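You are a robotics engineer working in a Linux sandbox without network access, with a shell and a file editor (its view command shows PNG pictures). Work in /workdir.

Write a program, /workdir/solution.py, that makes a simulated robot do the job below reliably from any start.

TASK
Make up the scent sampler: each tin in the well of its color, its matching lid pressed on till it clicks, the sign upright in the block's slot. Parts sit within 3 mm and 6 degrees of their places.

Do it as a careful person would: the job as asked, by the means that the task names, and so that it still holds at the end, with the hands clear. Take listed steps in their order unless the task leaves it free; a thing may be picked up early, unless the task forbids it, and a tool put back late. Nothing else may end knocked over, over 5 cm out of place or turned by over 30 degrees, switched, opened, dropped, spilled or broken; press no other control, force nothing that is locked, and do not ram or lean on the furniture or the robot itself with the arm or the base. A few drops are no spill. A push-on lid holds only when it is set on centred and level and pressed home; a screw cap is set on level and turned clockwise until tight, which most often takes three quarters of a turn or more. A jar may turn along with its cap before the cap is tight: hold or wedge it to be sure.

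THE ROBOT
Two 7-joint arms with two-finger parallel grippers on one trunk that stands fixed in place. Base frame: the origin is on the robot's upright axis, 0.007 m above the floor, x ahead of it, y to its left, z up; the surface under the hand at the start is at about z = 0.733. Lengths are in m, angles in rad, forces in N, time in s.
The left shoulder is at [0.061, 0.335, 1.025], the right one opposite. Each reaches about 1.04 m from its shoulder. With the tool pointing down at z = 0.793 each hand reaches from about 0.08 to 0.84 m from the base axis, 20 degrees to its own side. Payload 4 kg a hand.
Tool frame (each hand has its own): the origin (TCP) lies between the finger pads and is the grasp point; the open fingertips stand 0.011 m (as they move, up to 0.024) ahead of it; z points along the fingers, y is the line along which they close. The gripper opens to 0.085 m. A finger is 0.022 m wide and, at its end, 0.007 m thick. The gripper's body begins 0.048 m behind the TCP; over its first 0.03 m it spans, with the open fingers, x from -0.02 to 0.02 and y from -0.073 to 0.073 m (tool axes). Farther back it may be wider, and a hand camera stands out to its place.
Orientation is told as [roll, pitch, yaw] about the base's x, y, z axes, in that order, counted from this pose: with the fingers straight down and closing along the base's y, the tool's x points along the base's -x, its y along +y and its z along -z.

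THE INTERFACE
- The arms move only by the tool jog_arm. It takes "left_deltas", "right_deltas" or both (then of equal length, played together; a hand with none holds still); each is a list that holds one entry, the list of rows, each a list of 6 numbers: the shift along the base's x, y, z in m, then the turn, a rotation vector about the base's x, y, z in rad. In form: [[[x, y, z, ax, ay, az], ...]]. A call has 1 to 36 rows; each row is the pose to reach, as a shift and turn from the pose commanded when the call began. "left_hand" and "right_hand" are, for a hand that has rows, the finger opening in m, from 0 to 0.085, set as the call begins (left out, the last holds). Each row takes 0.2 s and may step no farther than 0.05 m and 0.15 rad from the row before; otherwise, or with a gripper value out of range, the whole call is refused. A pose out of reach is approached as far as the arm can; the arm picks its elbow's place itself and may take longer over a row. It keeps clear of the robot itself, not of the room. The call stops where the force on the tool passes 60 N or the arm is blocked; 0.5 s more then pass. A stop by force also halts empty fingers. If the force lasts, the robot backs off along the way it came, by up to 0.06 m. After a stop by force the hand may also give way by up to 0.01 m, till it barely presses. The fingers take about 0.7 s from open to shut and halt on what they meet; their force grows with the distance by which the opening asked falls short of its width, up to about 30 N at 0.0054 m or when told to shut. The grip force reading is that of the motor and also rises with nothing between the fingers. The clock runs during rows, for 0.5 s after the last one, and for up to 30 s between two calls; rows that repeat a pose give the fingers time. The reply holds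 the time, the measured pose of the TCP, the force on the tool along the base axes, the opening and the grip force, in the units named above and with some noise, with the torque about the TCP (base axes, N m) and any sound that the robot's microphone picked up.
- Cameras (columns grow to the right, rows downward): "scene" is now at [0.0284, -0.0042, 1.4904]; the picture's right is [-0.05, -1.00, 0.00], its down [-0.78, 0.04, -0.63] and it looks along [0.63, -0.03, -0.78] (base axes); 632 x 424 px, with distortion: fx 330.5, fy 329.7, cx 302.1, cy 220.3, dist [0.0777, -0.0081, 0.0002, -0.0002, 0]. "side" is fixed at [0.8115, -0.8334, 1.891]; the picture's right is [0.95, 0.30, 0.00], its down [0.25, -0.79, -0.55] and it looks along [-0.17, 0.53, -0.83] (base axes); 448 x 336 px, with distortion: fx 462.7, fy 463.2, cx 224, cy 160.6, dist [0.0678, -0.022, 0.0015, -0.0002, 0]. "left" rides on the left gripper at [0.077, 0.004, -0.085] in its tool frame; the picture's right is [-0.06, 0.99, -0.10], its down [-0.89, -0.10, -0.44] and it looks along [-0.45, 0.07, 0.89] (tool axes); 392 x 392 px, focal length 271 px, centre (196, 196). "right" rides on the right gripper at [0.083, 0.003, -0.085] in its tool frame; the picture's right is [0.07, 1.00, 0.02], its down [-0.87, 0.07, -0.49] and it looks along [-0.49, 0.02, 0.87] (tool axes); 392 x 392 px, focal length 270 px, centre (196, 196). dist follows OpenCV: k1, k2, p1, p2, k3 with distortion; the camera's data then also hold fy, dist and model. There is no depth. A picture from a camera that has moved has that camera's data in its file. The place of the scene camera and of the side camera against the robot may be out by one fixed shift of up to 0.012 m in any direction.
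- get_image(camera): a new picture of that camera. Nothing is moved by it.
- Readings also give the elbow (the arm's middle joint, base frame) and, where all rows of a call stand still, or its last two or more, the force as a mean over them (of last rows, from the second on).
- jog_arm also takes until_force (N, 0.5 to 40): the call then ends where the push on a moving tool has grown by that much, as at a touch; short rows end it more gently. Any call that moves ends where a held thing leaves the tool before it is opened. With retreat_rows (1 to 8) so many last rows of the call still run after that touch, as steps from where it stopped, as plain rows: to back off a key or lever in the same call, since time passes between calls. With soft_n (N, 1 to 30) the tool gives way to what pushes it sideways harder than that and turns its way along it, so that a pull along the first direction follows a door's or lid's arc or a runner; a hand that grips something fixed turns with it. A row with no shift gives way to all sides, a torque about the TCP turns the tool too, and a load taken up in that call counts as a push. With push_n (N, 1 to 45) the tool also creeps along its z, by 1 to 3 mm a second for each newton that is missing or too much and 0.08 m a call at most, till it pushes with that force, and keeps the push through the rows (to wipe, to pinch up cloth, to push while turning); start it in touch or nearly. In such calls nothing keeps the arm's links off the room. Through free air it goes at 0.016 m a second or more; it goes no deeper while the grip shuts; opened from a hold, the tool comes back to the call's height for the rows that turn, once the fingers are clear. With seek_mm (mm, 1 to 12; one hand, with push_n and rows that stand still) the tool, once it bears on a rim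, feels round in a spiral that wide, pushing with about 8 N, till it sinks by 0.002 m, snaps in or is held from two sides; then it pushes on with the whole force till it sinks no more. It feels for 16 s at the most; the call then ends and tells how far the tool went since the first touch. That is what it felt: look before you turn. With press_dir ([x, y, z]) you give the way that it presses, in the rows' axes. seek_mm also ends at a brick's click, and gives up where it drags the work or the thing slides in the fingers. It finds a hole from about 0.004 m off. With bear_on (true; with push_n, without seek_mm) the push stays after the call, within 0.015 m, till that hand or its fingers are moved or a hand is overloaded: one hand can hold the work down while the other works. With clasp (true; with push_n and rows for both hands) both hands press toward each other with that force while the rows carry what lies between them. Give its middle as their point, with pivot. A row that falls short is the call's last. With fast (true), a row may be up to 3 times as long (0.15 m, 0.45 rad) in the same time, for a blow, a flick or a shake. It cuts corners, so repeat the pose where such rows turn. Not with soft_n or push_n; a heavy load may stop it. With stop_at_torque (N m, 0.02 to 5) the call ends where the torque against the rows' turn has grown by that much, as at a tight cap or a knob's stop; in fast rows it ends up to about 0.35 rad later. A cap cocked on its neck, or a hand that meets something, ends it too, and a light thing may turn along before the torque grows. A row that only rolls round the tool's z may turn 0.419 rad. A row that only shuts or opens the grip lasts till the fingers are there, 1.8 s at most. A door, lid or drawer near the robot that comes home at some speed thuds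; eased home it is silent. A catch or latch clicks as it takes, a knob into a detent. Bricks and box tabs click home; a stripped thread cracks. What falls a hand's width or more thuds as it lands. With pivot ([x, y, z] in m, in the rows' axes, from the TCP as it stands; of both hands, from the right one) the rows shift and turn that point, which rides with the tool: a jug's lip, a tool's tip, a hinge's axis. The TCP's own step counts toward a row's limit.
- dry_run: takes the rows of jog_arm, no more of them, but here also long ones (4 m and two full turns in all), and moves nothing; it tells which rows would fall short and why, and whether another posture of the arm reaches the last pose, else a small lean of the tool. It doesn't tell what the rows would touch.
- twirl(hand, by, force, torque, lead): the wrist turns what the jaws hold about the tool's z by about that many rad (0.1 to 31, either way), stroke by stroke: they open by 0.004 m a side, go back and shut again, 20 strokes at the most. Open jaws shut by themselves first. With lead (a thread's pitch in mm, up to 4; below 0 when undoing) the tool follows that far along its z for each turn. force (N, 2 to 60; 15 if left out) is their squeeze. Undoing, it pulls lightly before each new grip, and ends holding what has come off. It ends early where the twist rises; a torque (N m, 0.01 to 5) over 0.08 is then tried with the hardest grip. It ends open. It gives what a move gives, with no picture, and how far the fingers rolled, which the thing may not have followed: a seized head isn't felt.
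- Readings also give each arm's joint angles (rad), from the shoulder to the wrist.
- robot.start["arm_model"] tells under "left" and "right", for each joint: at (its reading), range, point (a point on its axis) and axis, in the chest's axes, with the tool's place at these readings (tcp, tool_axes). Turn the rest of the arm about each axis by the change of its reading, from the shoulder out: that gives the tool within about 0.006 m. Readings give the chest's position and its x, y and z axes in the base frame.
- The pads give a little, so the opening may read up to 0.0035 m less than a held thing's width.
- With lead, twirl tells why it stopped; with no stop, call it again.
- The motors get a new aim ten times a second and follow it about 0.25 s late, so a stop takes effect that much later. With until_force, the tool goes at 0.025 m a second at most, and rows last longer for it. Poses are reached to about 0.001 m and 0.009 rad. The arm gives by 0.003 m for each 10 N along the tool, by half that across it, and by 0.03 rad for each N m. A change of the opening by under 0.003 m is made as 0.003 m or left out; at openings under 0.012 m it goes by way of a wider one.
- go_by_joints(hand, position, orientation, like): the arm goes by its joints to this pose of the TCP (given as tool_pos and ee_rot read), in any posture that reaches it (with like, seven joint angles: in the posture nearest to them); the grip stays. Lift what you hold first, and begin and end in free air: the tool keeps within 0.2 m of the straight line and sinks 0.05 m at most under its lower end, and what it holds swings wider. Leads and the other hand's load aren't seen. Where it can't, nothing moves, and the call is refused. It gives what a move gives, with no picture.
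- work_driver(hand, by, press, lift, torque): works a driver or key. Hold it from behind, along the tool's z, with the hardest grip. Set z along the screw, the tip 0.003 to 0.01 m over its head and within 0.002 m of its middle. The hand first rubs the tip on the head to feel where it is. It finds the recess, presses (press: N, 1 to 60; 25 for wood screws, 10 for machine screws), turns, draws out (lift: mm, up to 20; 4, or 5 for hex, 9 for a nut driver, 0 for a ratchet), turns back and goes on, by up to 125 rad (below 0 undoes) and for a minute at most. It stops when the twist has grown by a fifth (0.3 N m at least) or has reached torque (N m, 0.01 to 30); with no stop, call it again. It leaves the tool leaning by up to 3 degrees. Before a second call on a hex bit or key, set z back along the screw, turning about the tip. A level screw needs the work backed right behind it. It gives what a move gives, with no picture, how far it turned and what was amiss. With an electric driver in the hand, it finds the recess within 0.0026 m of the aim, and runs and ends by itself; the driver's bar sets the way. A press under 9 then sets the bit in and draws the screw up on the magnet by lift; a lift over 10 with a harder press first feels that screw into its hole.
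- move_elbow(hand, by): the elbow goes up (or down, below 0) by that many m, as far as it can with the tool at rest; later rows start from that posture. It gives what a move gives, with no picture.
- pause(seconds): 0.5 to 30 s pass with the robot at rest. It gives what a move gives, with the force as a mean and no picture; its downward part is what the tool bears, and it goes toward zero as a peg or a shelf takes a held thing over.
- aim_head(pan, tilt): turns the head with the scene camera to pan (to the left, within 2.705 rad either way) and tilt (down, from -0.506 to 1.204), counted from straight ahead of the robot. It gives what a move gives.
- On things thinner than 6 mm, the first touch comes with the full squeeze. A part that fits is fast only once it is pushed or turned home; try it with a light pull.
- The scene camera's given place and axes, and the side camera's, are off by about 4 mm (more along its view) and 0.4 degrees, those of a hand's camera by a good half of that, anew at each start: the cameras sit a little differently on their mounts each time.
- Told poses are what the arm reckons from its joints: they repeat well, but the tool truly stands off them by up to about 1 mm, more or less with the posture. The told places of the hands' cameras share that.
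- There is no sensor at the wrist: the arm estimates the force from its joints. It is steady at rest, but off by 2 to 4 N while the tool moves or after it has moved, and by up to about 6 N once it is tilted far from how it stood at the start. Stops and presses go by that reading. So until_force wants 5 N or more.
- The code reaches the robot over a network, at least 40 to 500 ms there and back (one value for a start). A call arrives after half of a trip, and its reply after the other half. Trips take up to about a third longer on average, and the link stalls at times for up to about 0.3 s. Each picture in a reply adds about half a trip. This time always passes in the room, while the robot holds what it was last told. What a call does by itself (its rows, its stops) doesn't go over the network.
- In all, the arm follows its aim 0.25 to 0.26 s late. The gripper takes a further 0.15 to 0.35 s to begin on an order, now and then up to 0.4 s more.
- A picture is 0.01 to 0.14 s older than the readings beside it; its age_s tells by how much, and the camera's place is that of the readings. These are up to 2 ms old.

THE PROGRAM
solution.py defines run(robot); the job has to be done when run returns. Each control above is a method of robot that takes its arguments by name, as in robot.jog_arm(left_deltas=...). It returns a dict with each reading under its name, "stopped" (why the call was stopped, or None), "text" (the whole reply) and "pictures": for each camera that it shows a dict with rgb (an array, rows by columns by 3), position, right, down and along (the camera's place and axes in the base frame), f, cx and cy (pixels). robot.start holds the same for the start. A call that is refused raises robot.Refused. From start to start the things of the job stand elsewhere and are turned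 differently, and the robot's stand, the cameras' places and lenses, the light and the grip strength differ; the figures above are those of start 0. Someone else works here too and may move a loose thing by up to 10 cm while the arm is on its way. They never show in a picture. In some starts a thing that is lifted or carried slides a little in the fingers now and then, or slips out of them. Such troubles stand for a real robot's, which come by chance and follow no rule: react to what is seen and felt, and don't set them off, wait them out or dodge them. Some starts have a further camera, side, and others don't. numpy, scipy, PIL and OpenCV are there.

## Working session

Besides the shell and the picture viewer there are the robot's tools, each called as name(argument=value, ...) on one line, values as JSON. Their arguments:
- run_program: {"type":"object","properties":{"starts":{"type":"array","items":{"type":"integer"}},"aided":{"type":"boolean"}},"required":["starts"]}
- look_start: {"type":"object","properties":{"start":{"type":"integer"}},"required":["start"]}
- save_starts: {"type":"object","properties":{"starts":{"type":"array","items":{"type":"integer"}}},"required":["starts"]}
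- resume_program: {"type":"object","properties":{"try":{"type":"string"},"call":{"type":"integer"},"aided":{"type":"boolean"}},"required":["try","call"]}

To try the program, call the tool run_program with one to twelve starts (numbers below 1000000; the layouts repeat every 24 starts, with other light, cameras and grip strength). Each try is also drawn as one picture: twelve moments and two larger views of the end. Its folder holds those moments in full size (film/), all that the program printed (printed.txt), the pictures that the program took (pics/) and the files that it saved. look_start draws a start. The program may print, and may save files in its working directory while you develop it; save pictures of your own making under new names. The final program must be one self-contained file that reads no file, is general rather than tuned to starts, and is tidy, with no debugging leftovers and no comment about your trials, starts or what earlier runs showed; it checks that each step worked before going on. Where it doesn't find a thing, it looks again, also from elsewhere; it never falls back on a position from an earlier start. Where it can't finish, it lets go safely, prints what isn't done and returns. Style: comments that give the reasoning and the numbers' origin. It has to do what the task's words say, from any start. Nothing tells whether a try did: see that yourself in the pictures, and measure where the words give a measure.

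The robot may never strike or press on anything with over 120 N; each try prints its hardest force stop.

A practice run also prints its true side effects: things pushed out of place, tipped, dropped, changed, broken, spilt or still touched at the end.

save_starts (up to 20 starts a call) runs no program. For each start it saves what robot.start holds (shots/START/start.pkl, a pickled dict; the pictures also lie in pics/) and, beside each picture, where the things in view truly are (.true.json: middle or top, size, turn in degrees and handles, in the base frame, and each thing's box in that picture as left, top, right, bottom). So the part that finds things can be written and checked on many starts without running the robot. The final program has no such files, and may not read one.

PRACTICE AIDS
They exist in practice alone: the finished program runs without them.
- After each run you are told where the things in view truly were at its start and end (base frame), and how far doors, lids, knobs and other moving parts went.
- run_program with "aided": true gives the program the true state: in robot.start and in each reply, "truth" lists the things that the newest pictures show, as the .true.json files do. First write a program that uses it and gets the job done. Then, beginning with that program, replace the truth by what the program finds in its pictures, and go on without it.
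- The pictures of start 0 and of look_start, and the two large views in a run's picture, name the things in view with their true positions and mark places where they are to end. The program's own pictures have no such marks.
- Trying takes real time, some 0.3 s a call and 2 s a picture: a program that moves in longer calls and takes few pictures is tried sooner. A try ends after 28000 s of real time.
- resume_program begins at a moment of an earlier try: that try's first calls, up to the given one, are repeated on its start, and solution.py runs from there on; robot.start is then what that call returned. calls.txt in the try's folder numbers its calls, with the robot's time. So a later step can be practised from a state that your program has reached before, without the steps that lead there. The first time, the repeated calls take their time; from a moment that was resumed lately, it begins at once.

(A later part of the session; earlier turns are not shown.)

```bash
    for pitch in np.radians(sorted(np.r_[5, -5, -150:151:10], key=abs)):
        if kind == "tin":  # high enough for the fingertips to stay 5 mm off the block
            height, depth = scale * (0.028 if abs(pitch) < 0.75 else 0.02), scale * 0.0105
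        elif abs(pitch) < 0.75:  # the pads' lowest point 1.5 mm off the table
            height = 0.008
            depth = (0.0025 - 0.007 * abs(np.sin(pitch))) / np.cos(pitch) + 0.004
        else:
            break
        reach = tip_reach(2 * RADIUS[kind] * scale)
        found.append(Pose(UP * height, turn(0, pitch)).backed(reach - depth))
    return found


def stances(kind, pose, most_lean):
    """Poses that are as good as this one, with their costs.  Tins and lids are round.  The sign
    reads the same from behind, and may lean in a slot (degrees), which lends the arm some reach."""
    if kind != "sign":
        return [(0, pose @ Pose(np.zeros(3), turn(yaw=a))) for a in np.radians(np.arange(0, 360, 15))]
    return [(12 * abs(lean), pose @ Pose(np.zeros(3), turn(lean, 0, flip)))
            for lean in np.radians(np.arange(-most_lean, most_lean + 1)) for flip in (0, np.pi)]


def resting_stances(kind, spot, scale):
    """Ways to leave a tin or lid on the table.  From up to 30 degrees it drops back on its foot;
    a tin that can't be stood up in one go may be left on its side."""
    found = []
    for tip, yaw in product(np.radians([0, 15, -15, 30, -30, 90, -90]), np.radians(np.arange(0, 360, 20))):
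        R = turn(0, tip, yaw)
        middle = Pose(spot + UP * scale * middle_height(kind, R), R)
        found.append((6 * abs(tip), middle.backed(-scale * HEIGHT[kind] / 2)))
    return found


def way_out(part, pose):
    """The line along which a part is reached for and lifted: the sign has to follow its slot."""
    return pose.R[:, 2] if part == THE_SIGN else UP


def best_stance(bench, part, hand, hold, choices, cloud, most_tilt):
    """Of the part's poses, the one at which this hold is easiest: (cost, pose).  A hand that is
    upright, well within reach, 12 mm clear of everything and need not turn costs nothing."""
    boxes, best = hand_boxes(bench.opening(part)), (np.inf, None)
    cloud = cloud[np.linalg.norm(cloud - choices[0][1].p, axis=1) < 0.35]
    for cost, stance in sorted(choices, key=lambda choice: choice[0]):
        pose = stance @ hold
        under = -pose.angles[1]  # pitched this way, the camera hangs below the hand
        cost += 2 * pose.tilt + max(under, 0) + 0.05 * abs(hand.unwrapped(pose) - hand.yaw)
        if (cost >= best[0] or pose.tilt > most_tilt or under > 0.62
                or lowest(pose, boxes) < bench.table + 0.001):
            continue
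        slack = min(hand.slack(pose), hand.slack(pose.shifted(0.04 * way_out(part, stance))))
        if slack >= 0:
            cost += 40 * max(0.008 - slack, 0) + 6 * max(1 - clearance(pose, boxes, cloud) / 0.012, 0) ** 2
            best = min(best, (cost, stance), key=lambda b: b[0])
    return best


def make_plan(bench, part, handicaps):
    """The easiest way to bring a part to its seat, or else to where it can be taken better.
    `handicaps` is what it costs to use each hand."""
    cloud, at = bench.cloud(part), bench.things[part]
    sources, seats = stances(part.kind, at, 14), stances(part.kind, bench.seat(part), 3)
    seats = [(3 * cost, pose) for cost, pose in seats]
    rests = part != THE_SIGN and resting_stances(part.kind, bench.free_spot(at.p, part), bench.scale)
    least, plan = np.inf, None
    for hold, hand in product(holds(part.kind, bench.scale), handicaps):
        taking, source = best_stance(bench, part, hand, hold, sources, cloud, 1.06)
        taking += handicaps[hand]
        for detour, targets, most_tilt in ((0, seats, 0.56), (4, rests, 1.06)):
            if targets and taking + detour < least:
                leaving, target = best_stance(bench, part, hand, hold, targets, cloud, most_tilt)
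                if taking + detour + leaving < least:
                    least = taking + detour + leaving
                    plan = Plan(part, hand, hold, source, target, final=not detour)
    if not plan:
        raise Trouble(f"neither hand can bring {part} to its place")
    dbg("PLAN", str(part), plan.hand.side, round(least, 2), np.degrees((plan.source @ plan.hold).angles).round(), np.degrees((plan.target @ plan.hold).angles).round(), plan.final)
    return plan


def route(hand, goal, boxes, cloud, table):
    """Stops on the way to a pose: up, across and down.  The lowest crossing passes 2 cm over a
    lidded tin in the block.  Where the sign or the leaflet is in the way, or the reach is short,
    the hand goes higher, or comes in toward the shoulder to turn there."""
    def gap(pose):
        return clearance(pose, boxes, cloud[np.linalg.norm(cloud - pose.p, axis=1) < 0.35])

    wanted = min(0.02, gap(hand.aim), gap(goal)) - 0.002
    least_slack = min(0, hand.slack(hand.aim), hand.slack(goal)) - 0.004
    routes = []
    for tuck, height in product((0, 0.06, 0.14), (0.075, 0.125, 0.18)):
        up, over = (hand.within_reach(q.shifted(UP * max(table + height - lowest(q, boxes), 0)))
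                    for q in (hand.aim, goal))
        inner = [hand.within_reach(Pose(q.p, turn(yaw=q.angles[2])), tuck) for q in (up, over) if tuck]
        stops = [hand.aim, up, *inner, over, goal]
        poses = [q for a, b in zip(stops, stops[1:]) for q in hand.line(a, b, 0.015)]
        if min(map(hand.slack, poses)) >= least_slack:
            routes.append((min(map(gap, poses)), stops[1:]))
            if routes[-1][0] >= wanted:
                return stops[1:]
    room, stops = max(routes, key=lambda r: r[0], default=(0, None))
    dbg("TIGHT ROUTE", room, wanted, len(routes))
    if room < 0.004:
        raise Trouble(f"the {hand.side} hand has no clear way")
    return stops
E
cat > src/f_job.py <<'E'


# ----------------------------------------------------------------------------------- the job

class Job:
    """One hand works at a time; the other waits beside the robot."""

    def __init__(self, robot):
        self.robot, self.bench = robot, Bench()
        self.hands = [Hand(robot, side) for side in ("left", "right")]
        self.hand = None  # the one that is out
        self.carried = None  # the plan of the part that it holds
        self.mishaps = Counter()  # by part and hand

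    # Getting about

    def travel(self, goal, opening=None):
        hand, bench, plan = self.hand, self.bench, self.carried
        middles, halves = hand_boxes(hand.width if opening is None else max(opening, hand.width))
        if plan:  # the part counts as a box round it
            corners = plan.hold.inverse()(bench.scale * body(plan.part.kind))
            middles = np.vstack([middles, (corners.max(0) + corners.min(0)) / 2])
            halves = np.vstack([halves, np.ptp(corners, axis=0) / 2])
        stops = route(hand, goal, (middles, halves), bench.cloud(plan and plan.part), bench.table)
        for i, stop in enumerate(stops):
            if stop is goal or not (stop.close_to(hand.aim) or stop.close_to(goal)):
                hand.move(stop, opening=opening if i else None)
                self.check_grip()

    def check_grip(self):
        """The pads may give by 3.5 mm on a tin or lid; half the sign's thickness tells it from air."""
        if self.carried:
            part, thickness = self.carried.part, self.bench.thickness(self.carried.part)
            if abs(self.hand.width - thickness) > min(0.004, thickness / 2):
                self.carried = None
                raise Trouble(f"{part} is not in the fingers")

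    def home(self, hand):
        """Beside the robot, out of the head camera's view and of the other arm's way."""
        return Pose(np.array([0.28, 0.62 * np.sign(hand.shoulder[1]), self.bench.table + 0.22]),
                    turn(yaw=np.pi))

    def park(self):
        if self.hand:
            self.travel(self.home(self.hand))
        self.hand = None

    def use(self, hand):
        """Bring a hand out.  The first time, it calibrates its camera over a bare place."""
        if hand is not self.hand:
            self.park()
            self.hand = hand
        if not hand.mount:
            spot = self.bench.free_spot(hand.aim.p)
            self.travel(self.upright_over(spot + UP * 0.07, 0), opening=0.085)
            hand.calibrate()

    def upright_over(self, point, back):
        """An upright hand as near as it gets to `back` behind a point, turned as little as need be."""
        hand = self.hand
        wishes = [Pose(point, turn(yaw=yaw)) @ Pose(np.array([-back, 0, 0]))
                  for yaw in np.radians(np.arange(0, 360, 30))]
        wishes = [q for q in wishes if hand.slack(hand.within_reach(q)) > -0.001]
        return hand.within_reach(min(wishes, key=lambda q: (
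            np.linalg.norm(hand.within_reach(q).p - q.p) + 0.01 * abs(hand.unwrapped(q) - hand.yaw))))

    # Looking

    def look(self):
        return self.hand.hide_fingers(*self.hand.look())

    def look_down_on(self, point):
        """From 0.2 m up the picture spans 0.4 m, and its middle lies 0.07 m ahead of the fingers."""
        self.travel(self.upright_over(np.r_[point[:2], self.bench.table + 0.2], 0.07),
                    opening=None if self.carried else 0.085)
        return self.look()

    def survey(self):
        self.park()
        return self.bench.survey(self.robot.get_image(camera="scene")["pictures"]["scene"])

    def nearest_hand(self, point):
        return min(self.hands, key=lambda hand: np.linalg.norm(hand.shoulder - point))

    def find(self, thing):
        """Look for a thing that isn't where it was: from higher up, from the head, and then with
        the hands over the whole table."""
        bench = self.bench
        dbg("FIND", str(thing))
        if self.hand and thing in bench.things:
            if bench.locate(self.look_down_on(bench.things[thing].p), thing):
                return
        if not self.carried:
            if thing in self.survey():
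                return
            for point in lattice((0.45, 0.75), (0.4, 0.13, -0.13, -0.4), bench.table):
                self.use(self.nearest_hand(point))
                if bench.locate(self.look_down_on(point), thing):
                    return
        raise Trouble(f"{thing} is nowhere to be seen")

    def get_bearings(self):
        """Survey the table, feel its height, and measure the block from close by."""
        bench = self.bench
        self.find(THE_BLOCK)
        self.use(hand := self.nearest_hand(bench.things[THE_BLOCK].p))
        self.travel(self.upright_over(bench.free_spot(hand.aim.p) + UP * 0.05, 0), opening=0.055)
        if not hand.push(0.06, 8, step=0.002):
            raise Trouble("the fingers don't meet the table")
        bench.table = hand.pose.p[2] - tip_reach(hand.width)
        dbg("TABLE", bench.table)
        bench.measure(self.look_down_on(bench.things[THE_BLOCK].p))

    # Taking and leaving

    def plan_for(self, part):
        """Changing hands takes time, but is worth it after a mishap."""
        return make_plan(self.bench, part, {
            hand: 0.3 * (hand is not self.hand) + 0.5 * self.mishaps[part, hand] ** 2
            for hand in self.hands})

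    def approach(self, part):
        """Hover over a part till two pictures in a row agree on it: somebody may be moving it."""
        bench, sighted = self.bench, False
        if part not in bench.things:
            self.find(part)
        for _ in range(6):
            plan, before = self.plan_for(part), bench.things[part]
            self.use(plan.hand)
            self.travel((plan.source @ plan.hold).shifted(0.055 * way_out(part, plan.source)),
                        opening=bench.opening(part))
            if not bench.locate(self.look(), part):
                self.find(part)
                continue
            moved = bench.things[part].p - before.p
            dbg("SEEN", str(part), moved * 1e3, np.degrees(bench.things[part].tilt), err(part, bench.things[part]))
            if sighted and np.linalg.norm(moved) < 0.003:
                plan.source = plan.source.shifted(moved)
                return plan
            sighted = True
        raise Trouble(f"{part} doesn't stay put")

    def grasp(self, plan):
        hand, pose = self.hand, plan.source @ plan.hold
        if hand.move(pose, step=0.005, touch=8) and hand.pose.p[2] > pose.p[2] + 0.003:
            raise Trouble(f"the fingers met something on the way down to {plan.part}")
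        hand.grip(0)
        self.carried = plan
        self.check_grip()

    def release(self):
        plan, self.carried = self.carried, None
        self.bench.things[plan.part] = self.hand.pose @ plan.hold.inverse()
        self.hand.grip(self.bench.opening(plan.part))
        self.rise()

    def rise(self):
        self.hand.move(self.hand.within_reach(self.hand.aim.shifted(UP * 0.045)), step=0.015)

    def set_down(self, target):
        """Lower the carried part till it bears on something, and let go."""
        pose = target @ self.carried.hold
        self.travel(self.hand.within_reach(pose.shifted(0.03 * way_out(self.carried.part, target))))
        self.hand.move(pose, step=0.003, touch=7) or self.hand.push(0.012, 7)
        self.release()

    def sight_seat(self, plan):
        """Hold the part over its seat and measure both in one picture, so that what is left of the
        camera's error cancels and a slide in the fingers shows.  Gives the part's pose to aim for."""
        bench, hand, part = self.bench, self.hand, plan.part
        stance = bench.seat(part).inverse() @ plan.target
        # A lid is held to one side, so that it neither hides its tin nor merges with it.
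        aside, above = {"tin": (0, 0.045), "lid": (0.03, 0.05), "sign": (0, 0.032)}[part.kind]
        for _ in range(3):
            self.travel(hand.within_reach(
                bench.seat(part) @ stance @ Pose(np.array([aside, 0, above])) @ plan.hold))
            view, pose = hand.look()
            doubt = (0.004, 0, 0, 0, 0, 0, 0) if part == THE_SIGN else (0.003, 0.001, 0.003, 0, 0, 0, 0)
            held, _, share = fit(view, part_shapes(part), pose @ plan.hold.inverse(), bench.scale,
                                 doubt, (16, 8, 4, 2))
            dbg("HELD", str(part), (plan.hold @ pose.inverse() @ held).p * 1e3, share, err(part, held))
            if share < 0.45 and part != THE_SIGN:
                raise Trouble(f"{part} sits askew in the fingers")
            plan.hold = held.inverse() @ pose
            hand.hide_fingers(view, pose).hide(held(bench.scale * body(part.kind)), 3)
            if bench.fit_block(view.copy()):
                plan.target = bench.seat(part) @ stance
                if part.kind != "lid":
                    return plan.target
                tin = Thing("tin", part.colour)
                if not (offset := bench.offset_from_seat(view, tin)):
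                    bench.done.discard(tin)
                    raise Trouble(f"{tin} is no longer in its well")
                return bench.seat(part) @ offset @ stance
            self.find(THE_BLOCK)
        raise Trouble("the block can't be made out")

    def seat(self, plan):
        """Lower the part into its seat.  One that stops on the rim is lifted and aimed anew, then
        a little to each side: the chamfers take up about 1.5 mm."""
        hand, sink = self.hand, SINK[plan.part.kind] * self.bench.scale
        for aside in 0.0012 * np.array([(0, 0), (0, 0), (1, 0), (-1, 0), (0, 1), (0, -1)]):
            aside *= (2.5, 1) if plan.part == THE_SIGN else 1  # its slide is harder to see
            target = self.sight_seat(plan) @ Pose(np.r_[aside, 0])
            hand.clicked = False
            hand.move(target.backed(sink + 0.008) @ plan.hold, step=0.01)
            hand.move(target.backed(-0.008) @ plan.hold, step=0.0015, touch=10)
            short = hand.pose.p[2] - (target @ plan.hold).p[2]
            dbg("SEAT", str(plan.part), (hand.pose.p - (target @ plan.hold).p) * 1e3)
            self.check_grip()
            if short < sink - 0.0045:
                if short > 0.003:  # it is in, but rubs
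                    hand.push(0.012, 16)
                return self.release()
            hand.move(hand.aim.shifted(UP * 0.015))
        raise Trouble(f"{plan.part} doesn't go into its place")

    def in_place(self, part):
        """Look whether a part sits as it should: a tin or lid within 2 mm sideways and down in its
        seat; the sign within 2 degrees, beyond which it topples against the slot's side."""
        view = self.look()
        offset = self.bench.fit_block(view.copy()) and self.bench.offset_from_seat(view, part)
        dbg("TRUE", str(part), err(part, self.bench.seat(part)))
        return (bool(offset) and np.linalg.norm(offset.p[:2]) < 0.0025 and offset.p[2] < 0.005
                and offset.tilt < np.radians(2))

    def press(self, plan):
        """Press a lid home with the shut fingertips, harder each time till it clicks.  The push
        ends with the click, so one more takes the lid all the way down."""
        hand, bench = self.hand, self.bench
        R = (plan.target @ plan.hold).R
        tip = R @ (0.007 * np.sign(round(-R[2, 0], 2)), 0, 0.004 - tip_reach(0)) - 0.004 * UP
        pose = Pose(bench.seat(plan.part)(UP * HEIGHT["lid"] * bench.scale) - tip, R)
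        hand.grip(0)
        hand.move(pose.shifted(UP * 0.007), step=0.01)
        for force in (22, 32, 40, 40):
            if not hand.clicked:
                hand.push(0.025, force, step=0.001)
        hand.push(0.025, 22, step=0.001)
        proud = hand.pose.p[2] - pose.p[2]
        self.rise()
        dbg("PRESSED", str(plan.part), proud * 1e3, hand.clicked)
        if not hand.clicked or proud > 0.004:
            raise Trouble(f"{plan.part} doesn't click home")

    def straighten_sign(self):
        """The slot is wide enough for the sign to lean by 7 degrees.  Shutting the fingers on it
        right over the slot stands it up on its foot again."""
        bench = self.bench
        bench.things[THE_SIGN] = bench.seat(THE_SIGN)
        plan = self.plan_for(THE_SIGN)
        stance = bench.seat(THE_SIGN).inverse() @ plan.target
        self.use(plan.hand)
        self.travel(plan.hand.within_reach(plan.target.backed(0.045) @ plan.hold), opening=0.06)
        if not bench.fit_block(self.look()):
            raise Trouble("the block can't be made out")
        plan.source = bench.seat(THE_SIGN) @ stance
        self.grasp(plan)
        self.hand.push(0.005, 6, step=0.001)
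        self.release()

    def bring(self, part):
        """Bring one part to its place, if need be by way of a better place to take it from."""
        if part != THE_SIGN or not self.sign_in_slot():
            for _ in range(4):
                self.grasp(plan := self.approach(part))
                self.hand.move(self.hand.aim.shifted(0.035 * way_out(part, plan.source)), step=0.007)
                self.check_grip()
                if plan.final:
                    break
                self.set_down(plan.target)
            else:
                raise Trouble(f"{part} can't be taken the right way")
            self.seat(plan)
        else:
            self.straighten_sign()
        if not self.in_place(part):
            raise Trouble(f"{part} doesn't sit right")
        if part.kind == "lid":
            self.press(plan)
        self.bench.done.add(part)

    def sign_in_slot(self):
        at = self.bench.things.get(THE_SIGN)
        return at is not None and np.linalg.norm(at.p - self.bench.seat(THE_SIGN).p) < 0.012

    def back_off(self):
        """After trouble: put back what is still held, free the fingers and rise."""
        if self.carried and self.hand.width > self.bench.thickness(self.carried.part) * 0.85:
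            self.set_down(self.carried.source)
        elif self.hand:
            self.carried = None
            if self.hand.read("finger_force") > 15 and self.hand.width > 0.001:
                self.hand.grip(self.hand.width + 0.014)
            if self.hand.aim.p[2] < self.bench.table + 0.13:
                self.rise()

    def attempt(self, step, *arguments):
        try:
            step(*arguments)
            return True
        except (Trouble, self.robot.Refused) as trouble:
            print(f"Trouble: {trouble}")
            return False

    def recover(self):
        any(self.attempt(self.back_off) for _ in range(3))

    def work(self):
        """All tins, then all lids, then the sign, with six goes at each.  Gives what is left undone."""
        done = self.bench.done
        parts = [Thing(kind, colour) for kind in RADIUS for colour in COLOURS] + [THE_SIGN]
        for hand in self.hands:  # they start with the last joint near an end: turn off it first
            self.attempt(hand.move, Pose(hand.aim.p, turn(yaw=np.pi / 2 * (1 if hand.yaw < np.pi else -1))))
            self.attempt(hand.move, self.home(hand))
        for _ in range(3):
            if self.attempt(self.get_bearings):
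                break
            self.recover()
        goes = Counter()
        while self.bench.measured and not self.carried:
            ready = [part for part in parts if part not in done and goes[part] < 6
                     and (part.kind != "lid" or Thing("tin", part.colour) in done)]
            if not ready:
                break
            goes[ready[0]] += 1
            if not self.attempt(self.bring, ready[0]):
                self.mishaps[ready[0], self.hand] += 1
                self.recover()
        self.attempt(self.park)
        return [part for part in parts if part not in done]


def run(robot):
    undone = Job(robot).work()
    print("Not in place: " + ", ".join(map(str, undone)) if undone else "The sampler is made up.")
E
python3 - <<'E'
s=open('src/a_geom.py').read()
s=s.replace('from scipy.spatial.transform','from scipy.spatial import cKDTree\nfrom scipy.spatial.transform')
s=s.replace('''    @property
    def angles''','''    def close_to(self, other):
        return np.allclose(self.p, other.p, atol=0.002) and np.allclose(self.R, other.R, atol=0.01)

    @property
    def angles''')
s=s.replace('''
TABLE = 0.74''','''PRINT = LEAFLET * [(-0.5, 0.07, 0.07), (0.5, 0.07, 0.07), (0.5, 1, 1), (-0.5, 1, 1)]  # its pictures

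TABLE = 0.74''')
open('src/a_geom.py','w').write(s)
s=open('src/b_see.py').read()
s=s.replace('''        self.hidden |= self.cover(corners, grow)
''','''        self.hidden = self.hidden | self.cover(corners, grow)

    def copy(self):
        """The same view, in which more can be hidden without that touching this one."""
        return copy.copy(self)
''')
open('src/b_see.py','w').write(s)
s=open('src/a_geom.py').read().replace('from collections','import copy\nfrom collections'); open('src/a_geom.py','w').write(s)
s=open('src/z_debug.py').read()
s=s.replace('class _Spy:','''def err(part, pose):
    t = TRUTH.get({'tin': f'{part.colour} tin candle', 'lid': f'{part.colour} tin lid', 'sign': 'sampler sign'}[part.kind])
    return '' if not t else f"ERR {np.round((pose(UP * t['size'][2] / 2) - t['centre']) * 1e3, 1).tolist()} tilt {t['tilt']}"
class _Spy:''').replace("np.round(x, 4).tolist() if","np.round(x, 3).tolist() if")
open('src/z_debug.py','w').write(s)
E
cat > build.sh <<'E'
#!/bin/bash
cd /workdir
if [ "$1" = final ]; then cat src/a_geom.py src/b_see.py src/b_find.py src/c_hand.py src/d_bench.py src/e_plan.py src/f_job.py | grep -v '^ *dbg(' > solution.py
else cat src/a_geom.py src/b_see.py src/b_find.py src/c_hand.py src/d_bench.py src/e_plan.py src/f_job.py $1 src/z_debug.py > solution.py; fi
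python3 -c "exec(open('solution.py').read())" && wc -l solution.py
E
chmod +x build.sh; ./build.sh; sed -i "s/('a_geom','b_see','b_find'): exec/('a_geom','b_see','b_find','c_hand','d_bench','e_plan','f_job'): exec/" lib.py; echo "def dbg(*a): pass" >> lib.py
```

```text
1391 solution.py
```

```bash
cd /workdir && cat build.sh && wc -l src/*.py && cat src/a_geom.py src/b_see.py
```

```text
#!/bin/bash
cd /workdir
if [ "$1" = final ]; then cat src/a_geom.py src/b_see.py src/b_find.py src/c_hand.py src/d_bench.py src/e_plan.py src/f_job.py | grep -v '^ *dbg(' > solution.py
else cat src/a_geom.py src/b_see.py src/b_find.py src/c_hand.py src/d_bench.py src/e_plan.py src/f_job.py $1 src/z_debug.py > solution.py; fi
python3 -c "exec(open('solution.py').read())" && wc -l solution.py
  162 src/a_geom.py
  158 src/b_find.py
  248 src/b_see.py
  155 src/c_hand.py
  162 src/d_bench.py
  125 src/e_plan.py
  336 src/f_job.py
  159 src/x_aided.py
   45 src/z_debug.py
 1550 total
"""Make up the scent sampler: tins into their wells, lids pressed on, the sign into the slot.

The head camera gives a rough plan of the table.  Every grasp and every placing is then measured
from close by with the hand's camera, by fitting the outlines of a small model to the picture, and
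is checked by the grip's width, by the depth at which the part comes to rest, by the lid's click
and by another look.  Lengths are in m, angles in rad, forces in N.
"""
import copy
from collections import Counter, namedtuple
from dataclasses import dataclass, field
from itertools import product

import cv2
import numpy as np
from scipy import ndimage
from scipy.spatial import cKDTree
from scipy.spatial.transform import Rotation

COLOURS = ("purple", "green", "yellow", "pink", "blue")

# The kit's proportions, measured from pictures.  All its parts share one scale, which is found anew.
BLOCK = np.array([0.344, 0.112, 0.026])
WELL_PITCH, WELL_Y, SLOT_Y = 0.066, -0.002, 0.043
LABEL_Y, LABEL = -0.0432, (0.0564, 0.0184)
RADIUS = {"tin": 0.0245, "lid": 0.0268}
HEIGHT = {"tin": 0.036, "lid": 0.0122, "sign": 0.085}
SINK = {"tin": 0.012, "lid": 0.0103, "sign": 0.012}  # how far each goes into or over its seat
TIN_WALL, TIN_BAND = 0.0012, 0.009  # the rim's thickness; the height of the bare band below it
SIGN = np.array([0.12, 0.003, HEIGHT["sign"]])
REST, REST_FLOOR = np.array([0.144, 0.05, 0.02]), 0.006  # the stand in which the sign waits
LEAFLET = np.array([0.42, 0.151, 0.265])  # width, how far its top leans back, height
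PRINT = LEAFLET * [(-0.5, 0.07, 0.07), (0.5, 0.07, 0.07), (0.5, 1, 1), (-0.5, 1, 1)]  # its pictures

TABLE = 0.74  # a first guess at its height, good to a centimetre; a fingertip then feels for it
UP = np.array([0.0, 0.0, 1.0])


class Thing(namedtuple("Thing", "kind colour", defaults=[""])):
    def __str__(self):
        return f"the {self.colour} {self.kind}".replace("  ", " ")


THE_BLOCK, THE_SIGN, THE_REST, THE_LEAFLET = map(Thing, ("block", "sign", "rest", "leaflet"))


class Trouble(Exception):
    """A step did not work; the caller looks again and has another go."""


# ---------------------------------------------------------------------------------- geometry

def turn(roll=0.0, pitch=0.0, yaw=0.0):
    return Rotation.from_euler("xyz", [roll, pitch, yaw]).as_matrix()


def wrap(angle):
    return (angle + np.pi) % (2 * np.pi) - np.pi


def unit(v):
    return v / np.maximum(np.linalg.norm(v, axis=-1, keepdims=True), 1e-12)


@dataclass
class Pose:
    """A frame.  A part's has its origin in the middle of its underside and z up.  A hand's has
    its origin at the TCP, z toward the wrist, y along the jaws' travel and the camera at -x."""
    p: np.ndarray
    R: np.ndarray = field(default_factory=lambda: np.eye(3))

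    def __call__(self, points):
        return np.asarray(points) @ self.R.T + self.p

    def __matmul__(self, other):
        return Pose(self(other.p), self.R @ other.R)

    def inverse(self):
        return Pose(-self.p @ self.R, self.R.T)

    def shifted(self, by):
        return Pose(self.p + by, self.R)

    def backed(self, by):
        return self.shifted(by * self.R[:, 2])

    def close_to(self, other):
        return np.allclose(self.p, other.p, atol=0.002) and np.allclose(self.R, other.R, atol=0.01)

    @property
    def angles(self):
        R = self.R
        return np.arctan2([R[2, 1], -R[2, 0], R[1, 0]], [R[2, 2], np.hypot(*R[2, 1:]), R[0, 0]])

    @property
    def yaw(self):
        return np.arctan2(-self.R[0, 1], self.R[1, 1])

    @property
    def tilt(self):
        return np.arccos(np.clip(self.R[2, 2], -1, 1))


def ring(radius, z, n):
    a = np.arange(n) * 2 * np.pi / n
    return np.c_[radius * np.cos(a), radius * np.sin(a), np.full(n, z)]


def box_points(size, step=0.007):
    """Points over the top and sides of a box that stands on its frame's origin."""
    axes = [np.linspace(-s / 2, s / 2, int(np.ceil(s / step)) + 1) for s in size]
    grid = np.stack(np.meshgrid(*axes), -1).reshape(-1, 3)
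    outside = (np.abs(grid[:, :2]) > size[:2] / 2 - 1e-6).any(1) | (grid[:, 2] > size[2] / 2 - 1e-6)
    return grid[outside] + UP * size[2] / 2


def part_points(kind, scale):
    """Points over a thing's surface, in its own frame, for judging clearances."""
    if kind in RADIUS:
        r, h = RADIUS[kind], HEIGHT[kind]
        return scale * np.vstack([ring(r, 0, 24), ring(r, h / 2, 24), ring(r, h, 24),
                                  ring(r / 2, h, 10)])
    if kind == "leaflet":
        x, t = np.meshgrid(np.linspace(-0.5, 0.5, 44), np.linspace(0, 1, 28))
        return scale * LEAFLET * np.c_[x.ravel(), t.ravel(), t.ravel()]
    return box_points(scale * {"block": BLOCK, "sign": SIGN, "rest": REST}[kind])


def tip_reach(opening):
    """How far the fingertips stand beyond the TCP: the linkage swings them out as it shuts."""
    return np.interp(opening, [0, 0.015, 0.03, 0.045, 0.055, 0.07, 0.0853],
                     [0.0238, 0.024, 0.0234, 0.0216, 0.0198, 0.0162, 0.0106])


def hand_boxes(opening):
    """The hand as boxes (middle, half size) in its frame, a little generous above the pads."""
    tip, w = -tip_reach(opening), opening / 2
    spans = [(-0.038, 0.038, -0.075, 0.075, tip + 0.075, 0.13),  # knuckles and palm
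             (-0.020, 0.020, -w - 0.04, w + 0.04, tip + 0.055, tip + 0.075),  # finger links
             (-0.048, 0.048, -0.048, 0.048, 0.12, 0.33),  # wrist
             (-0.085, 0.0, -0.05, 0.05, 0.125, 0.18),  # the wrist's sensor housing
             (-0.112, -0.03, -0.024, 0.024, 0.068, 0.125)]  # camera and bracket
    for side in (-1, 1):
        for half_x, thick, low, high in ((0.011, 0.008, 0, 0.014), (0.011, 0.014, 0.014, 0.036),
                                         (0.018, 0.03, 0.036, 0.055)):
            y = sorted((side * w, side * (w + thick)))
            spans.append((-half_x, half_x, y[0], y[1], tip + low, tip + high))
    spans = np.array(spans).reshape(-1, 3, 2)
    return spans.mean(2), np.ptp(spans, axis=2) / 2


def clearance(pose, boxes, points):
    """The least distance between boxes that ride on a pose and a cloud of points."""
    if not len(points):
        return 1.0
    local = pose.inverse()(points)
    gap = np.maximum(np.abs(local[:, None] - boxes[0]) - boxes[1], 0)
    return np.sqrt((gap ** 2).sum(2).min())



def lowest(pose, boxes):
    return (pose(boxes[0])[:, 2] - boxes[1] @ np.abs(pose.R[2])).min()

# ------------------------------------------------------------------------------------ seeing

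# Hue, its half range (degrees) and least saturation, once the table top is balanced to white.
TINTS = {"purple": (266, 24, 0.2), "green": (128, 45, 0.17), "yellow": (53, 16, 0.33),
         "pink": (337, 24, 0.17), "blue": (212, 24, 0.25), "wood": (19, 21, 0.17)}


def ramp(value, middle, width):
    return np.clip(0.5 + (value - middle) / width, 0, 1)


def table_white(rgb):
    """The table's colour: the brighter half of the pixels that are nearly grey."""
    pixels = rgb[::2, ::2].reshape(-1, 3).astype(np.float32)
    saturation = 1 - pixels.min(1) / np.maximum(pixels.max(1), 1)
    pale = pixels[(saturation <= max(0.33, np.percentile(saturation, 25)))]
    pale = pale[pale.sum(1) >= 0.5 * np.percentile(pale.sum(1), 95)]
    return np.median(pale[pale.sum(1) >= np.median(pale.sum(1))], axis=0)


def camera_pose(picture):
    axes = np.column_stack([picture["right"], picture["down"], picture["along"]])
    return Pose(np.array(picture["position"]), Rotation.from_matrix(axes).as_matrix())


class View:
    """A picture with its camera, and for each pixel how much it looks like each material."""

    def __init__(self, picture, camera, white):
        self.picture, self.camera = picture, camera
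        self.rgb = picture["rgb"].astype(np.float32) / white
        hue, sat, value = cv2.split(cv2.cvtColor(cv2.GaussianBlur(self.rgb, (0, 0), 0.7),
                                                 cv2.COLOR_RGB2HSV))
        self.saturation, self.maps = sat, {}
        for name, (middle, half, least) in TINTS.items():
            off = np.abs((hue - middle + 180) % 360 - 180)
            self.maps[name] = ramp(-off, -half, 8) * ramp(sat, least, 0.14)
        for name in COLOURS:  # the hue of what is nearly black is only noise
            self.maps[name] *= ramp(value * sat, 0.05, 0.04)
        self.maps["wood"] *= ramp(-value, -0.68, 0.15)
        self.maps["paint"] = np.max([self.maps[name] for name in COLOURS], axis=0)
        self.maps["dull"] = ramp(-value, -0.75, 0.15) * (1 - self.maps["paint"])  # wood, sheen and all
        self.maps["pale"] = ramp(-sat, -0.24, 0.12) * ramp(value, 0.36, 0.14)
        self.maps["dark"] = ramp(-value, -0.45, 0.3)
        self.hidden = np.zeros(value.shape, np.uint8)

    def project(self, points):
        """Pixel indices (column, row) of points in the base frame."""
        local, lens = self.camera.inverse()(points), self.picture
        xy = local[..., :2] / np.maximum(local[..., 2:], 0.01)
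        if lens.get("dist") is not None:
            k1, k2, p1, p2, k3 = lens["dist"]
            x, y, r = xy[..., 0], xy[..., 1], np.minimum((xy ** 2).sum(-1), 4)
            gain = 1 + r * (k1 + r * (k2 + r * k3))
            xy = np.stack([x * gain + 2 * p1 * x * y + p2 * (r + 2 * x * x),
                           y * gain + 2 * p2 * x * y + p1 * (r + 2 * y * y)], -1)
        return xy * (lens["f"], lens.get("fy", lens["f"])) + (lens["cx"] - 0.5, lens["cy"] - 0.5)

    def point_at(self, pixel, height):
        """The point at a given height that shows at a pixel."""
        lens = self.picture
        matrix = np.array([[lens["f"], 0, lens["cx"] - 0.5],
                           [0, lens.get("fy", lens["f"]), lens["cy"] - 0.5], [0, 0, 1]])
        xy = cv2.undistortPoints(np.array([[pixel]], float), matrix, np.array(lens.get("dist", [0.0] * 5)))
        ray = self.camera.R @ np.r_[xy.ravel(), 1]
        return self.camera.p + ray * (height - self.camera.p[2]) / min(ray[2], -0.01)

    def in_front(self, corners):
        """The corners of that part of a convex body which lies in front of the lens."""
        depth = self.camera.inverse()(corners)[:, 2] - 0.03
        cuts = [a + (b - a) * da / (da - db)
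                for a, da in zip(corners[depth > 0], depth[depth > 0])
                for b, db in zip(corners[depth <= 0], depth[depth <= 0])]
        return np.vstack([corners[depth > 0], *cuts])

    def sample(self, image, pixels, beyond=0.0):
        image = self.maps[image] if isinstance(image, str) else image
        return ndimage.map_coordinates(image, [pixels[..., 1], pixels[..., 0]], order=1,
                                       cval=beyond, output=np.float32)

    def sees(self, pixels):
        return self.sample(self.hidden, pixels, beyond=1) == 0

    def cover(self, corners, grow=0):
        """The mask of the pixels that a convex body covers."""
        mask, corners = np.zeros_like(self.hidden), self.in_front(corners)
        if len(corners):
            hull = cv2.convexHull(np.round(self.project(corners) * 16).astype(np.int32))
            cv2.fillConvexPoly(mask, hull, 1, shift=4)
        return cv2.dilate(mask, np.ones((2 * grow + 1,) * 2, np.uint8))

    def hide(self, corners, grow=2):
        self.hidden = self.hidden | self.cover(corners, grow)

    def copy(self):
        """The same view, in which more can be hidden without that touching this one."""
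        return copy.copy(self)


def box(size, foot=(0, 0, 0)):
    """The corners of a box, given the middle of its underside."""
    return np.array([(x, y, z) for x in (-0.5, 0.5) for y in (-0.5, 0.5) for z in (0, 1)]) * size + foot


def drum(radius, low, high):
    return np.vstack([ring(radius, low, 40), ring(radius, high, 40)])


def well(index):
    """The middle of a well's floor in the block's frame."""
    return np.array([(index - 2) * WELL_PITCH, WELL_Y, BLOCK[2] - SINK["tin"]])


def label(index):
    return np.array([(index - 2) * WELL_PITCH, LABEL_Y, BLOCK[2]])


def body(kind):
    """The corners of a thing's convex hull."""
    if kind in RADIUS:
        return drum(RADIUS[kind], 0, HEIGHT[kind])
    if kind == "leaflet":
        return LEAFLET * [(-0.5, 0, 0), (0.5, 0, 0), (0.5, 1, 1), (-0.5, 1, 1)]
    return box({"block": BLOCK, "sign": SIGN, "rest": REST}[kind])


# What a thing looks like is a list of convex shapes, from front to back, each with the material
# inside and outside its outline (None: anything but the other one).
SHAPES = {"rest": [(body("rest"), "wood", "pale")], "sign": [(body("sign"), "pale", "dull")],
          "leaflet": [(body("leaflet"), "pale", None)]}


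def block_shapes(colours):
    """Only its labels: the outer edges would be confused with their shadows."""
    return [(box((*LABEL, 0), label(i)), colour, "dull") for i, colour in enumerate(colours)]


def part_shapes(part):
    if part.kind == "tin":  # from above its glossy wall mirrors the table: mouth and band are crisp
        r, h = RADIUS["tin"], HEIGHT["tin"]
        return [(ring(r - TIN_WALL, h, 40), part.colour, None),
                (ring(r, h - TIN_BAND, 40), None, part.colour)]
    return SHAPES.get(part.kind) or [(body("lid"), part.colour, None)]


def pad_shapes(opening):
    """The finger pads: 22 by 37.5 by 6.3 mm, the corners at the tip rounded by 4 mm."""
    a = np.linspace(0, np.pi / 2, 5)
    x, z = np.r_[0.007 + 0.004 * np.sin(a), 0.011], np.r_[0.004 - 0.004 * np.cos(a), 0.0375]
    face = np.c_[np.r_[x, -x], np.zeros(12), np.r_[z, z] - tip_reach(opening)]
    return [(np.vstack([face + (0, side * (opening / 2 + y), 0) for y in (0, 0.0063)]), "dark", None)
            for side in (-1, 1)]


def outline(view, corners, spacing=3.0):
    """Points along a convex body's outline, with the outward normals in the picture."""
    corners = view.in_front(corners)
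    if not len(corners):
        return np.zeros((0, 3)), np.zeros((0, 2))
    pixels = view.project(corners)
    order = cv2.convexHull(pixels.astype(np.float32), returnPoints=False).ravel()
    order = np.r_[order, order[0]]
    sides = np.diff(pixels[order], axis=0)
    run = np.r_[0, np.cumsum(np.linalg.norm(sides, axis=1) + 1e-6)]
    at = (np.arange(n := max(int(run[-1] / spacing), 24)) + 0.5) * run[-1] / n
    i = np.searchsorted(run, at) - 1
    share = (at - run[i]) / (run[i + 1] - run[i])
    depth = view.camera.inverse()(corners)[:, 2]  # even steps in the picture, not in space
    a, b = ((1 - share) / depth[order[i]])[:, None], (share / depth[order[i + 1]])[:, None]
    points = (corners[order[i]] * a + corners[order[i + 1]] * b) / (a + b)
    normals = unit(sides[i, ::-1] * (1, -1))
    away = ((view.project(points) - pixels[order[:-1]].mean(0)) * normals).sum(1)
    return points, normals * np.where(away < 0, -1, 1)[:, None]


def find_edges(view, pixels, normals, inside, outside, reach):
    """For each outline point, how far along its normal the picture steps from the one material to
    the other (NaN where it doesn't).  The materials pick the edge, the colour gradient places it."""
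    steps = np.arange(-reach - 2, reach + 2.01, 0.5)
    line = pixels[:, None] + steps[:, None] * normals[:, None]
    within = view.sample(inside, line) if inside else 1 - view.sample(outside, line)
    without = view.sample(outside, line) if outside else 1 - within
    rgb = np.stack([view.sample(view.rgb[..., c], line) for c in range(3)], -1)
    slope = np.linalg.norm(rgb[:, 5:-3] - rgb[:, 3:-5], axis=2)
    seen, steps = view.sees(line), steps[4:-4]
    match = within[:, :-8] * without[:, 8:] * seen[:, :-8] * seen[:, 8:]
    best = np.argmax(slope * match * np.exp(-0.5 * (steps / reach) ** 2), axis=1)
    rows = np.arange(len(pixels))
    near = np.clip(best[:, None] + np.arange(-2, 3), 0, len(steps) - 1)
    weight = slope[rows[:, None], near] ** 2 + 1e-9
    offset = (steps[near] * weight).sum(1) / weight.sum(1)
    return np.where((match[rows, best] > 0.3) & (slope[rows, best] > 0.02), offset, np.nan)


def adjust(sights, doubt, reaches):
    """Change some unknowns till outlines lie on the pictures' edges.  `sights(change)` lists
    (view, shapes, pose, scale); `doubt` is how far each unknown may be out, and zero holds it fixed.
    Gives the change and the share of the outline in sight that ends up on an edge."""
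    spread = np.diag(np.array(doubt, float))[np.flatnonzero(doubt)]
    x = np.zeros(len(spread))

    def misses(x):
        return np.concatenate([(view.project(pose(e[:, :3] * scale)) * e[:, 3:5]).sum(1) - e[:, 5]
                               for (view, _, pose, scale), e in zip(sights(x @ spread), edges)])

    for reach in reaches:
        edges = [edges_of(*sight, reach) for sight in sights(x @ spread)]
        in_sight = sum(map(len, edges))
        edges = [e[np.isfinite(e[:, 5])] for e in edges]
        if sum(map(len, edges)) < 8:
            return x @ spread, 0.0
        for _ in range(4):
            miss = misses(x)
            slopes = np.column_stack([(misses(x + 0.01 * e) - miss) / 0.01 for e in np.eye(len(x))])
            # Stray edges count little.  Neighbouring points share their errors, so that each is
            # worth about as much as a measurement to one pixel.
            weighted = slopes.T / (1 + (miss / (0.3 * reach)) ** 2)
            x = x - np.linalg.solve(weighted @ slopes + np.eye(len(x)), weighted @ miss + x)
    return x @ spread, (np.abs(misses(x)) < 1.2).sum() / in_sight


def edges_of(view, shapes, pose, scale, reach):
    """A row for each outline point in sight: its place on the model, its normal in the picture,
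    and where along that normal the edge lies."""
    rows, hidden = [], view.hidden
    for corners, inside, outside in shapes:
        points, normals = outline(view, pose(corners * scale))
        pixels = view.project(points)
        offset = find_edges(view, pixels, normals, inside, outside, reach)
        edges = np.c_[pose.inverse()(points) / scale, normals, (pixels * normals).sum(1) + offset]
        rows.append(edges[view.sample(hidden, pixels, beyond=1) == 0])
        hidden = hidden | view.cover(pose(corners * scale))
    return np.vstack(rows)


def nudge(change):
    return Pose(change[:3], turn(*change[3:6]))


def fit(view, shapes, pose, scale, doubt, reaches=(8, 4, 2, 2)):
    """Fit one model to one picture.  `doubt` is along and about the model's x, y and z, then in
    its scale.  Gives the pose, the scale and the share of the outline that was matched."""
    def sights(change):
        return [(view, shapes, pose @ nudge(change), scale * (1 + change[6]))]

    change, share = adjust(sights, doubt, reaches)
    return *sights(change)[0][2:], share
```

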